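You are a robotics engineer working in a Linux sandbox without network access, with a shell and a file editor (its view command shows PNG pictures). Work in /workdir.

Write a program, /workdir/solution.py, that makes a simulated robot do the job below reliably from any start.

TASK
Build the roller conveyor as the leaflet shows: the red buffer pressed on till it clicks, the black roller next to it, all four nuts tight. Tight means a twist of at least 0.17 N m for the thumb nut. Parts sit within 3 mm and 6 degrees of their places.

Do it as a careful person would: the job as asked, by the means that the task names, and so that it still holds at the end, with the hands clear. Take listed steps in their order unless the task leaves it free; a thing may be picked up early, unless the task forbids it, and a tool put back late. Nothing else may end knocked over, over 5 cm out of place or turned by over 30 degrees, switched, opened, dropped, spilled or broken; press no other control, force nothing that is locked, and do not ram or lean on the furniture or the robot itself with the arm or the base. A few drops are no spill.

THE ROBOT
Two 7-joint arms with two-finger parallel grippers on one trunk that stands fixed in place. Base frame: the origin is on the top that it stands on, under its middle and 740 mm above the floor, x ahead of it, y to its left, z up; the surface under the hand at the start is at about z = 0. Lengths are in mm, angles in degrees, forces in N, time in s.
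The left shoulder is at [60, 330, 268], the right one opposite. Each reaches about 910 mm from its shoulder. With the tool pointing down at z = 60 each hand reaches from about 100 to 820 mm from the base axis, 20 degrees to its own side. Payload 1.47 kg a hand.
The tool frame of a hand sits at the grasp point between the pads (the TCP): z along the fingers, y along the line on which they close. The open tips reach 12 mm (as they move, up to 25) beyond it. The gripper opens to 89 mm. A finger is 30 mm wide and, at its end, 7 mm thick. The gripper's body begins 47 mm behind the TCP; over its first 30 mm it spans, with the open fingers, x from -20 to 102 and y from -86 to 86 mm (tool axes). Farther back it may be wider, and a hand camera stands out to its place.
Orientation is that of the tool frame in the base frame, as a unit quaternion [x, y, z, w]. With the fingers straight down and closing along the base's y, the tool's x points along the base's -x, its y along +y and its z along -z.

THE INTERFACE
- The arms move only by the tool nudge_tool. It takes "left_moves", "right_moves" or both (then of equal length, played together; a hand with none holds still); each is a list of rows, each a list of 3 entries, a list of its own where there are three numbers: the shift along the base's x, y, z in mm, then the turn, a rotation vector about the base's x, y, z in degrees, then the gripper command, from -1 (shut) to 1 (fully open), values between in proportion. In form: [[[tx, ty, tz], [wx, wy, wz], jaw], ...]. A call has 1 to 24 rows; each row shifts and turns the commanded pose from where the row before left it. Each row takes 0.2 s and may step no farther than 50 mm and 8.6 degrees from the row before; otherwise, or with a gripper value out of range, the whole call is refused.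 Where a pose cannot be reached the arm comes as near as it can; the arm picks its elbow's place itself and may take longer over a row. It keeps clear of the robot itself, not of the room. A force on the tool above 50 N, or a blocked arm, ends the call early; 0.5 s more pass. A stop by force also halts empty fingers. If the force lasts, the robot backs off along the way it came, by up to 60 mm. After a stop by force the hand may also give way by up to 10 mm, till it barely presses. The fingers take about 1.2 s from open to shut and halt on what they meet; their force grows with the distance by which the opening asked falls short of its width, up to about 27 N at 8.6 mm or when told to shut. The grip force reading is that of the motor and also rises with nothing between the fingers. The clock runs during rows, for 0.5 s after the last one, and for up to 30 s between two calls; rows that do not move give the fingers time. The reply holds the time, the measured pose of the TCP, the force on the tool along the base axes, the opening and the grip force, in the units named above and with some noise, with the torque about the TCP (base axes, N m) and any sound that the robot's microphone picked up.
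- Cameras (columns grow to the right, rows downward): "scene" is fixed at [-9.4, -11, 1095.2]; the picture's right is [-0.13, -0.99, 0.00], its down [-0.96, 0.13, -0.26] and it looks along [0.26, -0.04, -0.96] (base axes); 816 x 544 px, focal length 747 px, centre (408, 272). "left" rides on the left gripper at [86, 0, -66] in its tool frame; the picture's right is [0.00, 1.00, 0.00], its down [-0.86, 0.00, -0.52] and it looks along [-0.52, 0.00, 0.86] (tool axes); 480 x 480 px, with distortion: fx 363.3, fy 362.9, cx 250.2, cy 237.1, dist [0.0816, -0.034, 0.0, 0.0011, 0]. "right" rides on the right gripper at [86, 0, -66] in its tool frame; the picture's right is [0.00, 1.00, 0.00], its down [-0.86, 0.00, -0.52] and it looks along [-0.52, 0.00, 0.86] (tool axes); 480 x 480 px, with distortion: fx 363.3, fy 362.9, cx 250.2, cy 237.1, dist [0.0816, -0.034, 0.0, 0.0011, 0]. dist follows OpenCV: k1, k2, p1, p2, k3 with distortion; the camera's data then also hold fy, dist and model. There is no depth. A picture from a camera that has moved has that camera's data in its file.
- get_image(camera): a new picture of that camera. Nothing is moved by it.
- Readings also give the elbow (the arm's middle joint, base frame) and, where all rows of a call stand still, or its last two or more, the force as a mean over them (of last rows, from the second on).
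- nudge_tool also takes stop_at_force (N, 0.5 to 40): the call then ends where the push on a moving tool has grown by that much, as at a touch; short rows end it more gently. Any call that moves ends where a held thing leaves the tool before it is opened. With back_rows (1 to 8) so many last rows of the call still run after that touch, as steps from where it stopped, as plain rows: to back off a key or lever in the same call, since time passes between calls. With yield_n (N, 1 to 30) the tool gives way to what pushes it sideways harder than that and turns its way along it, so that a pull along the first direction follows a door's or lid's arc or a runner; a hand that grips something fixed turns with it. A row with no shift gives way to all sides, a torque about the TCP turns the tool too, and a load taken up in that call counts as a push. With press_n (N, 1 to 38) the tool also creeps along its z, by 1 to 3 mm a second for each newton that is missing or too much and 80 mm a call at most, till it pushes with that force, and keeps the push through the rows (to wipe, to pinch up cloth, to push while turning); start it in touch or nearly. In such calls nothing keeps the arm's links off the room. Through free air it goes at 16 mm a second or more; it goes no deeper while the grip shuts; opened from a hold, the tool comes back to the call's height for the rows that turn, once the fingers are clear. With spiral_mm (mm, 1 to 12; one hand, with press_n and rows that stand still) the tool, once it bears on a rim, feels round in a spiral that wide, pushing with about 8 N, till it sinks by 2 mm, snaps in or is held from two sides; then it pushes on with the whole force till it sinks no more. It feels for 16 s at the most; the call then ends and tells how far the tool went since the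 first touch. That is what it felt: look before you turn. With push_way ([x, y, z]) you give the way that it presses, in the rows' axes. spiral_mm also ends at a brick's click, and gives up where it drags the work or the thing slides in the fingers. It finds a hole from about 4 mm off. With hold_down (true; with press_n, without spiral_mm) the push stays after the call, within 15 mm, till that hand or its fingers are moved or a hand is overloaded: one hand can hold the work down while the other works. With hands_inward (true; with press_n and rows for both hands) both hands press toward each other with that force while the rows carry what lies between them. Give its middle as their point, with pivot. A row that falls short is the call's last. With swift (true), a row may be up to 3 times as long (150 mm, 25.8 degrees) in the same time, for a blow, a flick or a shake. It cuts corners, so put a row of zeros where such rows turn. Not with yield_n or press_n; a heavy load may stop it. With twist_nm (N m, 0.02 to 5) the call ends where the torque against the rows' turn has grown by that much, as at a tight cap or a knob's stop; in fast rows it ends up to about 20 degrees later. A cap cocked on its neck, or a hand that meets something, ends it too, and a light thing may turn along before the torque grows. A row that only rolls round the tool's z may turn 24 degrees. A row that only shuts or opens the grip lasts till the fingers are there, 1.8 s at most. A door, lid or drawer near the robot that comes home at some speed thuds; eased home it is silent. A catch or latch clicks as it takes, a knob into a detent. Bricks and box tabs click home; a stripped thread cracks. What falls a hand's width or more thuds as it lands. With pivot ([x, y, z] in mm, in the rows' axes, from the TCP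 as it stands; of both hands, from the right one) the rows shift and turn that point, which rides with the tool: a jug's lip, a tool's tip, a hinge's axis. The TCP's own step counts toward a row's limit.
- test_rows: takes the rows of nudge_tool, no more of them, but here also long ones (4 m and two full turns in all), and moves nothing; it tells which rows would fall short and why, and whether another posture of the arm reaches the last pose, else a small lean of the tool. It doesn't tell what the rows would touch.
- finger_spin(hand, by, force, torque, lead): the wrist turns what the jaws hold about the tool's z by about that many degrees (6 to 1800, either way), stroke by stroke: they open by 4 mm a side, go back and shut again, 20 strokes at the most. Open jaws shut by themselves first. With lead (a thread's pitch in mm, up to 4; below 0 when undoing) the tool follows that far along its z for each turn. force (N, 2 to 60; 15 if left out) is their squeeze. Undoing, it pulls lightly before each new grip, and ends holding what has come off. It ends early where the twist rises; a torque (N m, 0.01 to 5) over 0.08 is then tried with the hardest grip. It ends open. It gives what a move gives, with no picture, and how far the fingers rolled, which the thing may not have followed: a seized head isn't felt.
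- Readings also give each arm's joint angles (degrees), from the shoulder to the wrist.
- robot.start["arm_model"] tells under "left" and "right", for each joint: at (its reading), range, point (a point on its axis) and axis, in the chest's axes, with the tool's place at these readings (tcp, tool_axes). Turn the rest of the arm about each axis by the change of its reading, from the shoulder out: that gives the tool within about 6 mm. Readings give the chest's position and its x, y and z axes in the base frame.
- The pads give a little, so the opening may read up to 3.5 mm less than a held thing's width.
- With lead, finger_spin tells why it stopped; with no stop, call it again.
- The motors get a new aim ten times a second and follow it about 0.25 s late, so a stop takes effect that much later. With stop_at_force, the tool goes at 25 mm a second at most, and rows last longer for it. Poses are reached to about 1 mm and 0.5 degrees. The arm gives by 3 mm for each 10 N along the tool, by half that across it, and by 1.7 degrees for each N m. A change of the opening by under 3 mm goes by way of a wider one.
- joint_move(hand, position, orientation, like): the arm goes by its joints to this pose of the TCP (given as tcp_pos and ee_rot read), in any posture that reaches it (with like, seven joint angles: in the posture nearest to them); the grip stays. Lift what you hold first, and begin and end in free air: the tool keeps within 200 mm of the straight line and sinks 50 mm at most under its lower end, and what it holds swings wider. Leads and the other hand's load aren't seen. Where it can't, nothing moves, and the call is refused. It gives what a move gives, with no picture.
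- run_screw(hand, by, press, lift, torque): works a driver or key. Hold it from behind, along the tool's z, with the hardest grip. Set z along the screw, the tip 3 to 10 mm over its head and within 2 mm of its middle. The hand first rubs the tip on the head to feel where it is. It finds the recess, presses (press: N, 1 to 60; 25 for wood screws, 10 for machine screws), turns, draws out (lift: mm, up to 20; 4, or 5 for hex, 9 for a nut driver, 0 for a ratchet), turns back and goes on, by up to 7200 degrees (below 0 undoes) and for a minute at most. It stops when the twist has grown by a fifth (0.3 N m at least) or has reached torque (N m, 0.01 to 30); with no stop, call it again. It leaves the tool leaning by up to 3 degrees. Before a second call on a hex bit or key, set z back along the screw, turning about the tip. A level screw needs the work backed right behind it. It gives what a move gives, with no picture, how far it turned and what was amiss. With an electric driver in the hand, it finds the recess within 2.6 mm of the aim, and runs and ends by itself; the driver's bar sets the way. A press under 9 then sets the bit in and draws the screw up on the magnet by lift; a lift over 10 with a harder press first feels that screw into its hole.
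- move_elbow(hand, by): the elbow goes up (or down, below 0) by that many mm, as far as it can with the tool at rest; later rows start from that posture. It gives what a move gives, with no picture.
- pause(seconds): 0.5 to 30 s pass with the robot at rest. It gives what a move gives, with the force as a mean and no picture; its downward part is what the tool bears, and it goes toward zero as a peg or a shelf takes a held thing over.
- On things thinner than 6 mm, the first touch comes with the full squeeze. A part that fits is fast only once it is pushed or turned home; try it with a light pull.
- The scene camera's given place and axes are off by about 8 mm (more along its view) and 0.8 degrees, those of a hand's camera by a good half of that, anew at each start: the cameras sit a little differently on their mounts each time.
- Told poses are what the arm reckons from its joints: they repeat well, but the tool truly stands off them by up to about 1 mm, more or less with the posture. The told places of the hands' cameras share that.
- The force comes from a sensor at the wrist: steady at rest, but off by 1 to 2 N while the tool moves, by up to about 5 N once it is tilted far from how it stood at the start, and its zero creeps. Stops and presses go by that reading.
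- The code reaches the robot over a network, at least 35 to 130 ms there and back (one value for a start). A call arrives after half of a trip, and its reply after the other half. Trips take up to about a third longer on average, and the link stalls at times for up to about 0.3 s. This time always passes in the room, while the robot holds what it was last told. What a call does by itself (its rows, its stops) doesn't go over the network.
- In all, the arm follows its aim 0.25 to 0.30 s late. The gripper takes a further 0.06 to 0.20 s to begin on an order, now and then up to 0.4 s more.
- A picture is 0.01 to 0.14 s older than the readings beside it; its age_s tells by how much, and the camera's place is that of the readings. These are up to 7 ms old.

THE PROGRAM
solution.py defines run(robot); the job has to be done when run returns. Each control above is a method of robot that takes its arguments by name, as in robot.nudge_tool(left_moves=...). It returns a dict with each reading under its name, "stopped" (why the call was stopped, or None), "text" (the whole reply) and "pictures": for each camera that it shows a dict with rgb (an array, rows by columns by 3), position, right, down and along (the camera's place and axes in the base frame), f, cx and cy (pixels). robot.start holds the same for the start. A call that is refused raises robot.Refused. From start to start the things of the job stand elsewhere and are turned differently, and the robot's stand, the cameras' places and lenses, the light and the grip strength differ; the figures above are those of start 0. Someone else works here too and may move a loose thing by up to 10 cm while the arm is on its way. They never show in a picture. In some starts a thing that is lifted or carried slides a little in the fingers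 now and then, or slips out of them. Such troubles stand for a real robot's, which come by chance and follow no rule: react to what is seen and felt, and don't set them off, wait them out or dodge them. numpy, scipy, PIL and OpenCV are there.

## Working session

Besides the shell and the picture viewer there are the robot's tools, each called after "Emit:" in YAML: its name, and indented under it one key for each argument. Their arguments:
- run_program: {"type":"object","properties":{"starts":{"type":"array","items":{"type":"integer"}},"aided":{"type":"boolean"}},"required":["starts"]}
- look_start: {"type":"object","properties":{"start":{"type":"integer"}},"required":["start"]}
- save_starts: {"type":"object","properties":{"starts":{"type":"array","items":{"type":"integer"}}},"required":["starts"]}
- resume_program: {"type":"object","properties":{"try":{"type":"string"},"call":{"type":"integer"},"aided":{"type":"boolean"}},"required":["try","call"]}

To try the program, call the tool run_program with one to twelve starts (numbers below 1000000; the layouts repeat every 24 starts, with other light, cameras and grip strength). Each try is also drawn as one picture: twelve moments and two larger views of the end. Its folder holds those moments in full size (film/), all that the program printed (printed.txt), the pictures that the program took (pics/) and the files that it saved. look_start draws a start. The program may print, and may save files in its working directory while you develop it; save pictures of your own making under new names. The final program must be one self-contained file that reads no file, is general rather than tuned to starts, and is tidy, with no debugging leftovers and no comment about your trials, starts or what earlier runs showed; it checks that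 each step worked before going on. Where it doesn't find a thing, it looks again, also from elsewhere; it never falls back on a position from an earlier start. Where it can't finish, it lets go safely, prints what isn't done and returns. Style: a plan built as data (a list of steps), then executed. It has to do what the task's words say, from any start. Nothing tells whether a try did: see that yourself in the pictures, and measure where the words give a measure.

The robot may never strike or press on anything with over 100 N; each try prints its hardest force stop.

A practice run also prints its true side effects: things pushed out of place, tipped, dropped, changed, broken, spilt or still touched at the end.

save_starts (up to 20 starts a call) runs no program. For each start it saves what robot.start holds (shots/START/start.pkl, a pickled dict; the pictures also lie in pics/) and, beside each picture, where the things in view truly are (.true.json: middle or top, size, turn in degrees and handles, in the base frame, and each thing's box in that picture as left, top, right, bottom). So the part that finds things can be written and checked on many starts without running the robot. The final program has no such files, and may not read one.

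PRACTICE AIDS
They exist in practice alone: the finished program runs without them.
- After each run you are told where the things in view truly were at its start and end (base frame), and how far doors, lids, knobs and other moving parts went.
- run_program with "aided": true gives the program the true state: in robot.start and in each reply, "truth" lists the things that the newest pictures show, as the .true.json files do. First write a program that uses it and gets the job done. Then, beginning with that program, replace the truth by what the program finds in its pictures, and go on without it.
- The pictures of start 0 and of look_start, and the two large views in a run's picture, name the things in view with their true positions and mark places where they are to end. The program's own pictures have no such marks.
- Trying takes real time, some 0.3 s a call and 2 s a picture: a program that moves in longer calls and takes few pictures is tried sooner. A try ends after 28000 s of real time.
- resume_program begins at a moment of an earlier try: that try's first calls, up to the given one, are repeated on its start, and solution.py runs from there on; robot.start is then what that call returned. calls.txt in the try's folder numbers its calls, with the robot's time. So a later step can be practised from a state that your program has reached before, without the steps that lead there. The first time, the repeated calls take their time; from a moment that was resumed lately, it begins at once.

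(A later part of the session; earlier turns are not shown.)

Emit:
run_program:
  starts: [1,2,4,6,8,11]

```text
start 1: the program ran to its end; ended at 1249 s after 488 calls; force stops 0; side effects: none; picture: runs/019_start1/film.png
truly, at the start (base frame, mm): leg sleeve middle [303.0, 266.0, 24.0], turned -65.0 degrees; leg sleeve middle [307.0, 382.0, 24.0], turned -65.0 degrees; leg sleeve middle [328.0, 335.0, 24.0], turned -65.0 degrees; leg sleeve middle [350.0, 288.0, 24.0], turned -65.0 degrees; side rail middle [397.0, -137.0, 11.0], turned -97.0 degrees; guide bar middle [418.0, 231.0, 7.0], turned -86.0 degrees; side rail middle [461.0, -79.0, 11.0], turned -89.0 degrees; guide bar middle [469.0, 215.0, 7.0], turned -90.0 degrees; steel roller middle [253.0, -183.0, 18.0], turned -111.0 degrees; steel roller middle [238.0, -223.0, 18.0], turned -111.0 degrees; steel roller middle [208.0, -301.0, 18.0], turned -111.0 degrees; steel roller middle [193.0, -340.0, 18.0], turned -111.0 degrees; steel roller middle [178.0, -379.0, 18.0], turned -111.0 degrees; brake roller middle [223.0, -262.0, 18.0], turned -111.0 degrees; thumb nut middle [212.0, 339.0, 17.0], turned -65.0 degrees; thumb nut middle [234.0, 292.0, 17.0], turned -65.0 degrees
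truly, at the end (base frame, mm): leg sleeve middle [347.0, 163.0, 23.0], turned -62.0 degrees; leg sleeve middle [256.0, 164.0, 23.0], turned -77.0 degrees; leg sleeve middle [348.0, -73.0, 23.0], turned -68.0 degrees; side rail middle [255.0, 46.0, 49.0], turned -90.0 degrees; guide bar middle [418.0, 231.0, 7.0], turned -86.0 degrees; side rail middle [348.0, 45.0, 49.0], turned -90.0 degrees; guide bar middle [469.0, 215.0, 7.0], turned -90.0 degrees; steel roller middle [304.0, 99.0, 54.0], turned 90.0 degrees; steel roller middle [302.0, 136.0, 54.0], turned 90.0 degrees; steel roller middle [192.0, -340.0, 18.0], turned -111.0 degrees; steel roller middle [304.0, 27.0, 54.0], turned 90.0 degrees; thumb nut middle [212.0, 339.0, 17.0], turned -65.0 degrees; thumb nut middle [234.0, 292.0, 17.0], turned -65.0 degrees; thumb nut middle [256.0, 244.0, 17.0], turned -65.0 degrees; thumb nut middle [259.0, 361.0, 17.0], turned -65.0 degrees; end buffer middle [281.0, 313.0, 25.0], turned -65.0 degrees
leg sleeve 1 of 4: the leg sleeve has fallen
leg sleeve 2 of 4: the leg sleeve has fallen
leg sleeve 4 of 4: the leg sleeve has fallen
side rail 1 of 2: the side rail has fallen
side rail 2 of 2: the side rail has fallen
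steel roller 3 of 5: the steel roller has fallen
steel roller 3 of 5: the fingers missed the steel roller
steel roller 3 of 5: the fingers missed the steel roller
steel roller 3 of 5: the fingers missed the steel roller
steel roller 3 of 5: the fingers missed the steel roller
steel roller 3 of 5: the fingers missed the steel roller
Not done: steel roller 3 of 5; steel roller 4 of 5; steel roller 5 of 5; black roller next to the buffer's post; red buffer on its post; red buffer pr

start 2: the program ran to its end; ended at 1259 s after 460 calls; force stops 0; side effects: none; picture: runs/019_start2/film.png
truly, at the start (base frame, mm): leg sleeve middle [295.0, 289.0, 24.0], turned -76.0 degrees; leg sleeve middle [319.0, 403.0, 24.0], turned -76.0 degrees; leg sleeve middle [332.0, 352.0, 24.0], turned -76.0 degrees; leg sleeve middle [345.0, 302.0, 24.0], turned -76.0 degrees; side rail middle [390.0, -144.0, 11.0], turned -90.0 degrees; guide bar middle [414.0, 191.0, 7.0], turned -91.0 degrees; side rail middle [465.0, -76.0, 11.0], turned -89.0 degrees; guide bar middle [482.0, 200.0, 7.0], turned -90.0 degrees; steel roller middle [227.0, -148.0, 18.0], turned -104.0 degrees; steel roller middle [217.0, -189.0, 18.0], turned -104.0 degrees; steel roller middle [196.0, -270.0, 18.0], turned -104.0 degrees; steel roller middle [186.0, -311.0, 18.0], turned -104.0 degrees; steel roller middle [176.0, -352.0, 18.0], turned -104.0 degrees; brake roller middle [207.0, -229.0, 18.0], turned -104.0 degrees; thumb nut middle [218.0, 377.0, 17.0], turned -76.0 degrees; thumb nut middle [231.0, 326.0, 17.0], turned -76.0 degrees
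truly, at the end (base frame, mm): leg sleeve middle [349.0, 162.0, 23.0], turned -39.0 degrees; leg sleeve middle [256.0, -73.0, 23.0], turned -90.0 degrees; leg sleeve middle [256.0, 164.0, 23.0], turned 158.0 degrees; leg sleeve middle [349.0, -73.0, 23.0], turned -92.0 degrees; side rail middle [349.0, 45.0, 49.0], turned -90.0 degrees; guide bar middle [414.0, 191.0, 7.0], turned -91.0 degrees; side rail middle [256.0, 46.0, 49.0], turned 90.0 degrees; guide bar middle [482.0, 200.0, 7.0], turned -90.0 degrees; steel roller middle [227.0, -148.0, 18.0], turned -104.0 degrees; steel roller middle [334.0, 144.0, 18.0], turned -97.0 degrees; steel roller middle [196.0, -270.0, 18.0], turned -104.0 degrees; steel roller middle [186.0, -311.0, 18.0], turned -104.0 degrees; steel roller middle [176.0, -352.0, 18.0], turned -104.0 degrees; brake roller middle [207.0, -229.0, 18.0], turned -104.0 degrees; thumb nut middle [218.0, 377.0, 17.0], turned -76.0 degrees; thumb nut middle [231.0, 326.0, 17.0], turned -76.0 degrees
leg sleeve 2 of 4: the leg sleeve has fallen
leg sleeve 3 of 4: the leg sleeve has fallen
leg sleeve 3 of 4: the left arm was stopped (stopped in row 13 (left hand): the force on the tool changed by as much as was asked; the commanded pose 
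side rail 1 of 2: the side rail has fallen
side rail 2 of 2: the side rail has fallen
side rail 2 of 2: the right arm was stopped (stopped in row 15 (right hand): the held thing left the tool; the commanded pose is now the measured one)
steel roller 1 of 5: the steel roller has fallen
steel roller 1 of 5: the fingers missed the steel roller
steel roller 1 of 5: the fingers missed the steel roller
steel roller 1 of 5: the fingers missed the steel roller
steel roller 1 of 5: the fingers missed the steel roller
steel roller 1 of 5: the steel roller isn't where it was
Not done: steel roller 1 of 5; steel roller 2 of 5; steel roller 3 of 5; steel roller 4 of 5; steel roller 5 of 5; black roller next to the buffer's p

start 4: the program ran to its end; ended at 476 s after 188 calls; force stops 0; side effects: none; picture: runs/019_start4/film.png
truly, at the start (base frame, mm): leg sleeve middle [285.0, 265.0, 24.0], turned -71.0 degrees; leg sleeve middle [300.0, 380.0, 24.0], turned -71.0 degrees; leg sleeve middle [317.0, 331.0, 24.0], turned -71.0 degrees; leg sleeve middle [334.0, 282.0, 24.0], turned -71.0 degrees; side rail middle [388.0, -136.0, 11.0], turned -95.0 degrees; guide bar middle [407.0, 250.0, 7.0], turned -83.0 degrees; side rail middle [447.0, -106.0, 11.0], turned -94.0 degrees; guide bar middle [462.0, 229.0, 7.0], turned -94.0 degrees; steel roller middle [238.0, -168.0, 18.0], turned -83.0 degrees; steel roller middle [243.0, -210.0, 18.0], turned -83.0 degrees; steel roller middle [254.0, -293.0, 18.0], turned -83.0 degrees; steel roller middle [259.0, -335.0, 18.0], turned -83.0 degrees; steel roller middle [264.0, -377.0, 18.0], turned -83.0 degrees; brake roller middle [248.0, -252.0, 18.0], turned -83.0 degrees; thumb nut middle [202.0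, 346.0, 17.0], turned -71.0 degrees; thumb nut middle [219.0, 297.0, 17.0], turned -71.0 degrees
truly, at the end (base frame, mm): leg sleeve middle [349.0, 164.0, 23.0], turned -75.0 degrees; leg sleeve middle [300.0, 380.0, 24.0], turned -71.0 degrees; leg sleeve middle [335.0, 313.0, 17.0], turned -94.0 degrees; leg sleeve middle [349.0, -73.0, 23.0], turned -77.0 degrees; side rail middle [388.0, -136.0, 11.0], turned -95.0 degrees; guide bar middle [407.0, 250.0, 7.0], turned -83.0 degrees; side rail middle [447.0, -106.0, 11.0], turned -94.0 degrees; guide bar middle [462.0, 229.0, 7.0], turned -94.0 degrees; steel roller middle [238.0, -168.0, 18.0], turned -83.0 degrees; steel roller middle [243.0, -210.0, 18.0], turned -83.0 degrees; steel roller middle [254.0, -293.0, 18.0], turned -83.0 degrees; steel roller middle [259.0, -335.0, 18.0], turned -83.0 degrees; steel roller middle [264.0, -377.0, 18.0], turned -83.0 degrees; brake roller middle [248.0, -252.0, 18.0], turned -83.0 degrees; thumb nut middle [202.0, 346.0, 17.0], turned -71.0 degrees; thumb nut middle [219.0, 297.0, 17.0], turned -71.0 degrees
leg sleeve 3 of 4: the leg sleeve has fallen
leg sleeve 3 of 4: the left arm was stopped (stopped in row 12 (left hand): the force on the tool changed by as much as was asked; the commanded pose 
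leg sleeve 3 of 4: the left arm was stopped (stopped in row 12 (left hand): the force on the tool changed by as much as was asked; the commanded pose 
leg sleeve 3 of 4: the left arm was stopped (stopped in row 12 (left hand): the force on the tool changed by as much as was asked; the commanded pose 
leg sleeve 3 of 4: the left arm was stopped (stopped in row 12 (left hand): the force on the tool changed by as much as was asked; the commanded pose 
leg sleeve 3 of 4: the left arm was stopped (stopped in row 13 (left hand): the force on the tool changed by as much as was asked; the commanded pose 
Not done: leg sleeve 3 of 4; leg sleeve 4 of 4; side rail 1 of 2; side rail 2 of 2; steel roller 1 of 5; steel roller 2 of 5; steel roller 3 of 5; ste

start 6: the program ran to its end; ended at 386 s after 127 calls; force stops 0; side effects: none; picture: runs/019_start6/film.png
truly, at the start (base frame, mm): leg sleeve middle [261.0, 221.0, 24.0], turned -73.0 degrees; leg sleeve middle [280.0, 336.0, 24.0], turned -73.0 degrees; leg sleeve middle [296.0, 286.0, 24.0], turned -73.0 degrees; leg sleeve middle [311.0, 236.0, 24.0], turned -73.0 degrees; side rail middle [399.0, -135.0, 11.0], turned -90.0 degrees; guide bar middle [430.0, 194.0, 7.0], turned -87.0 degrees; side rail middle [444.0, -147.0, 11.0], turned -92.0 degrees; guide bar middle [471.0, 207.0, 7.0], turned -91.0 degrees; steel roller middle [269.0, -166.0, 18.0], turned -77.0 degrees; steel roller middle [278.0, -207.0, 18.0], turned -77.0 degrees; steel roller middle [296.0, -289.0, 18.0], turned -77.0 degrees; steel roller middle [306.0, -330.0, 18.0], turned -77.0 degrees; steel roller middle [315.0, -371.0, 18.0], turned -77.0 degrees; brake roller middle [287.0, -248.0, 18.0], turned -77.0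 degrees; thumb nut middle [181.0, 305.0, 17.0], turned -73.0 degrees; thumb nut middle [196.0, 255.0, 17.0], turned -73.0 degrees
truly, at the end (base frame, mm): leg sleeve middle [257.0, 190.0, 17.0], turned -51.0 degrees; leg sleeve middle [280.0, 336.0, 24.0], turned -73.0 degrees; leg sleeve middle [296.0, 286.0, 24.0], turned -73.0 degrees; leg sleeve middle [311.0, 236.0, 24.0], turned -73.0 degrees; side rail middle [399.0, -135.0, 11.0], turned -90.0 degrees; guide bar middle [430.0, 194.0, 7.0], turned -87.0 degrees; side rail middle [444.0, -147.0, 11.0], turned -92.0 degrees; guide bar middle [471.0, 207.0, 7.0], turned -91.0 degrees; steel roller middle [269.0, -166.0, 18.0], turned -77.0 degrees; steel roller middle [278.0, -207.0, 18.0], turned -77.0 degrees; steel roller middle [296.0, -289.0, 18.0], turned -77.0 degrees; steel roller middle [306.0, -330.0, 18.0], turned -77.0 degrees; steel roller middle [315.0, -371.0, 18.0], turned -77.0 degrees; brake roller middle [287.0, -248.0, 18.0], turned -77.0 degrees; thumb nut middle [181.0, 305.0, 17.0], turned -73.0 degrees; thumb nut middle [196.0, 255.0, 17.0], turned -73.0 degrees
leg sleeve 1 of 4: the leg sleeve has fallen
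leg sleeve 1 of 4: the fingers can't get at the leg sleeve
leg sleeve 1 of 4: the fingers can't get at the leg sleeve
leg sleeve 1 of 4: the fingers can't get at the leg sleeve
leg sleeve 1 of 4: the fingers can't get at the leg sleeve
leg sleeve 1 of 4: the fingers can't get at the leg sleeve
Not done: leg sleeve 1 of 4; leg sleeve 2 of 4; leg sleeve 3 of 4; leg sleeve 4 of 4; side rail 1 of 2; side rail 2 of 2; steel roller 1 of 5; steel r

start 8: the program ran to its end; ended at 1386 s after 515 calls; force stops 0; side effects: none; picture: runs/019_start8/film.png
truly, at the start (base frame, mm): leg sleeve middle [282.0, 278.0, 24.0], turned -74.0 degrees; leg sleeve middle [303.0, 392.0, 24.0], turned -74.0 degrees; leg sleeve middle [318.0, 343.0, 24.0], turned -74.0 degrees; leg sleeve middle [332.0, 293.0, 24.0], turned -74.0 degrees; side rail middle [400.0, -154.0, 11.0], turned -86.0 degrees; guide bar middle [406.0, 149.0, 7.0], turned -92.0 degrees; side rail middle [448.0, -115.0, 11.0], turned -92.0 degrees; guide bar middle [465.0, 205.0, 7.0], turned -96.0 degrees; steel roller middle [293.0, -139.0, 18.0], turned -86.0 degrees; steel roller middle [296.0, -181.0, 18.0], turned -86.0 degrees; steel roller middle [302.0, -265.0, 18.0], turned -86.0 degrees; steel roller middle [305.0, -307.0, 18.0], turned -86.0 degrees; steel roller middle [308.0, -349.0, 18.0], turned -86.0 degrees; brake roller middle [299.0, -223.0, 18.0], turned -86.0 degrees; thumb nut middle [203.0, 364.0, 17.0], turned -74.0 degrees; thumb nut middle [218.0, 314.0, 17.0], turned -74.0 degrees
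truly, at the end (base frame, mm): leg sleeve middle [348.0, 164.0, 23.0], turned -75.0 degrees; leg sleeve middle [256.0, -72.0, 23.0], turned -61.0 degrees; leg sleeve middle [256.0, 163.0, 23.0], turned -112.0 degrees; leg sleeve middle [348.0, -73.0, 23.0], turned -94.0 degrees; side rail middle [180.0, 96.0, 11.0], turned -120.0 degrees; guide bar middle [406.0, 148.0, 7.0], turned -91.0 degrees; side rail middle [255.0, 46.0, 49.0], turned -90.0 degrees; guide bar middle [465.0, 205.0, 7.0], turned -96.0 degrees; steel roller middle [293.0, -139.0, 18.0], turned -86.0 degrees; steel roller middle [296.0, -181.0, 18.0], turned -86.0 degrees; steel roller middle [302.0, -265.0, 18.0], turned -86.0 degrees; steel roller middle [303.0, -200.0, 31.0], turned -89.0 degrees; thumb nut middle [203.0, 364.0, 17.0], turned -74.0 degrees; thumb nut middle [218.0, 314.0, 17.0], turned -74.0 degrees; thumb nut middle [232.0, 264.0, 17.0], turned -74.0 degrees; thumb nut middle [253.0, 378.0, 17.0], turned -74.0 degrees
leg sleeve 3 of 4: the leg sleeve has fallen
side rail 1 of 2: the side rail has fallen
side rail 1 of 2: the right arm was stopped (out of reach)
side rail 2 of 2: the side rail has fallen
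side rail 2 of 2: the left arm was stopped (out of reach)
steel roller 1 of 5: the steel roller has fallen
steel roller 1 of 5: the right arm was stopped (out of reach)
steel roller 1 of 5: the fingers missed the steel roller
steel roller 1 of 5: the fingers missed the steel roller
steel roller 1 of 5: the fingers missed the steel roller
steel roller 1 of 5: the fingers missed the steel roller
Not done: steel roller 1 of 5; steel roller 2 of 5; steel roller 3 of 5; steel roller 4 of 5; steel roller 5 of 5; black roller next to the buffer's p

start 11: the program ran to its end; ended at 1162 s after 455 calls; force stops 0; side effects: none; picture: runs/019_start11/film.png
truly, at the start (base frame, mm): leg sleeve middle [245.0, 286.0, 24.0], turned -78.0 degrees; leg sleeve middle [274.0, 399.0, 24.0], turned -78.0 degrees; leg sleeve middle [285.0, 348.0, 24.0], turned -78.0 degrees; leg sleeve middle [296.0, 297.0, 24.0], turned -78.0 degrees; side rail middle [395.0, -156.0, 11.0], turned -94.0 degrees; guide bar middle [400.0, 120.0, 7.0], turned -84.0 degrees; side rail middle [459.0, -77.0, 11.0], turned -95.0 degrees; guide bar middle [472.0, 261.0, 7.0], turned -89.0 degrees; steel roller middle [195.0, -152.0, 18.0], turned -68.0 degrees; steel roller middle [211.0, -191.0, 18.0], turned -68.0 degrees; steel roller middle [243.0, -268.0, 18.0], turned -68.0 degrees; steel roller middle [259.0, -307.0, 18.0], turned -68.0 degrees; steel roller middle [275.0, -346.0, 18.0], turned -68.0 degrees; brake roller middle [227.0, -230.0, 18.0], turned -68.0 degrees; thumb nut middle [172.0, 377.0, 17.0], turned -78.0 degrees; thumb nut middle [183.0, 326.0, 17.0], turned -78.0 degrees
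truly, at the end (base frame, mm): leg sleeve middle [347.0, 163.0, 23.0], turned -114.0 degrees; leg sleeve middle [256.0, -73.0, 23.0], turned -148.0 degrees; leg sleeve middle [256.0, 163.0, 23.0], turned -113.0 degrees; leg sleeve middle [348.0, -73.0, 23.0], turned -92.0 degrees; side rail middle [255.0, 45.0, 49.0], turned -90.0 degrees; guide bar middle [400.0, 120.0, 7.0], turned -84.0 degrees; side rail middle [347.0, 45.0, 49.0], turned -90.0 degrees; guide bar middle [472.0, 261.0, 7.0], turned -89.0 degrees; steel roller middle [195.0, -152.0, 18.0], turned -68.0 degrees; steel roller middle [238.0, -105.0, 10.0], turned -108.0 degrees; steel roller middle [303.0, 64.0, 54.0], turned -90.0 degrees; steel roller middle [303.0, 99.0, 54.0], turned -90.0 degrees; steel roller middle [303.0, 135.0, 54.0], turned -90.0 degrees; brake roller middle [227.0, -230.0, 18.0], turned -68.0 degrees; thumb nut middle [172.0, 377.0, 17.0], turned -78.0 degrees; thumb nut middle [183.0, 326.0, 17.0], turned -78.0 degrees
leg sleeve 1 of 4: the leg sleeve has fallen
leg sleeve 1 of 4: the leg sleeve isn't where it was
leg sleeve 3 of 4: the leg sleeve has fallen
leg sleeve 4 of 4: the leg sleeve has fallen
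side rail 2 of 2: the side rail has fallen
steel roller 4 of 5: the steel roller has fallen
steel roller 4 of 5: the fingers missed the steel roller
steel roller 4 of 5: the fingers missed the steel roller
steel roller 4 of 5: the fingers missed the steel roller
steel roller 4 of 5: the fingers can't get at the steel roller
steel roller 4 of 5: the fingers can't get at the steel roller
Not done: steel roller 4 of 5; steel roller 5 of 5; black roller next to the buffer's post; red buffer on its post; red buffer pressed till it clicks;
```

```bash
cd /workdir; cat dev/config.txt; wc -l src/*.py; ls runs | tail -20; cat dev/o.sh
```

```text
dict(hook='inject',p=0.6,lo=0.35,hi=0.85,only=[*range(21),22,24,26,28,29,30,31])
  149 src/a_geometry.py
  234 src/b_vision.py
  265 src/c_shapes.py
  197 src/d_finding.py
  183 src/e_arm.py
  141 src/f_grasps.py
  430 src/g_builder.py
   62 src/h_plan.py
 1661 total
016_start18
016_start7
017_start26
017_start31
017_start34
017_start37
017_start42
017_start44
018_start26
018_start31
018_start34
018_start37
018_start42
018_start44
019_start1
019_start11
019_start2
019_start4
019_start6
019_start8
#!/bin/bash
# o.sh run firststep laststep : the log of these steps, without survey lines
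awk -v a=$2 -v b=$3 '/^== /{s=$2} s>=a&&s<=b' /workdir/runs/$1/out.txt | grep -v -E "${4:-seek|pockets}" | sed -E 's/ +/ /g; s/array//g; s/stopped in row//; s/; the commanded pose.*//' | cut -c1-190
```

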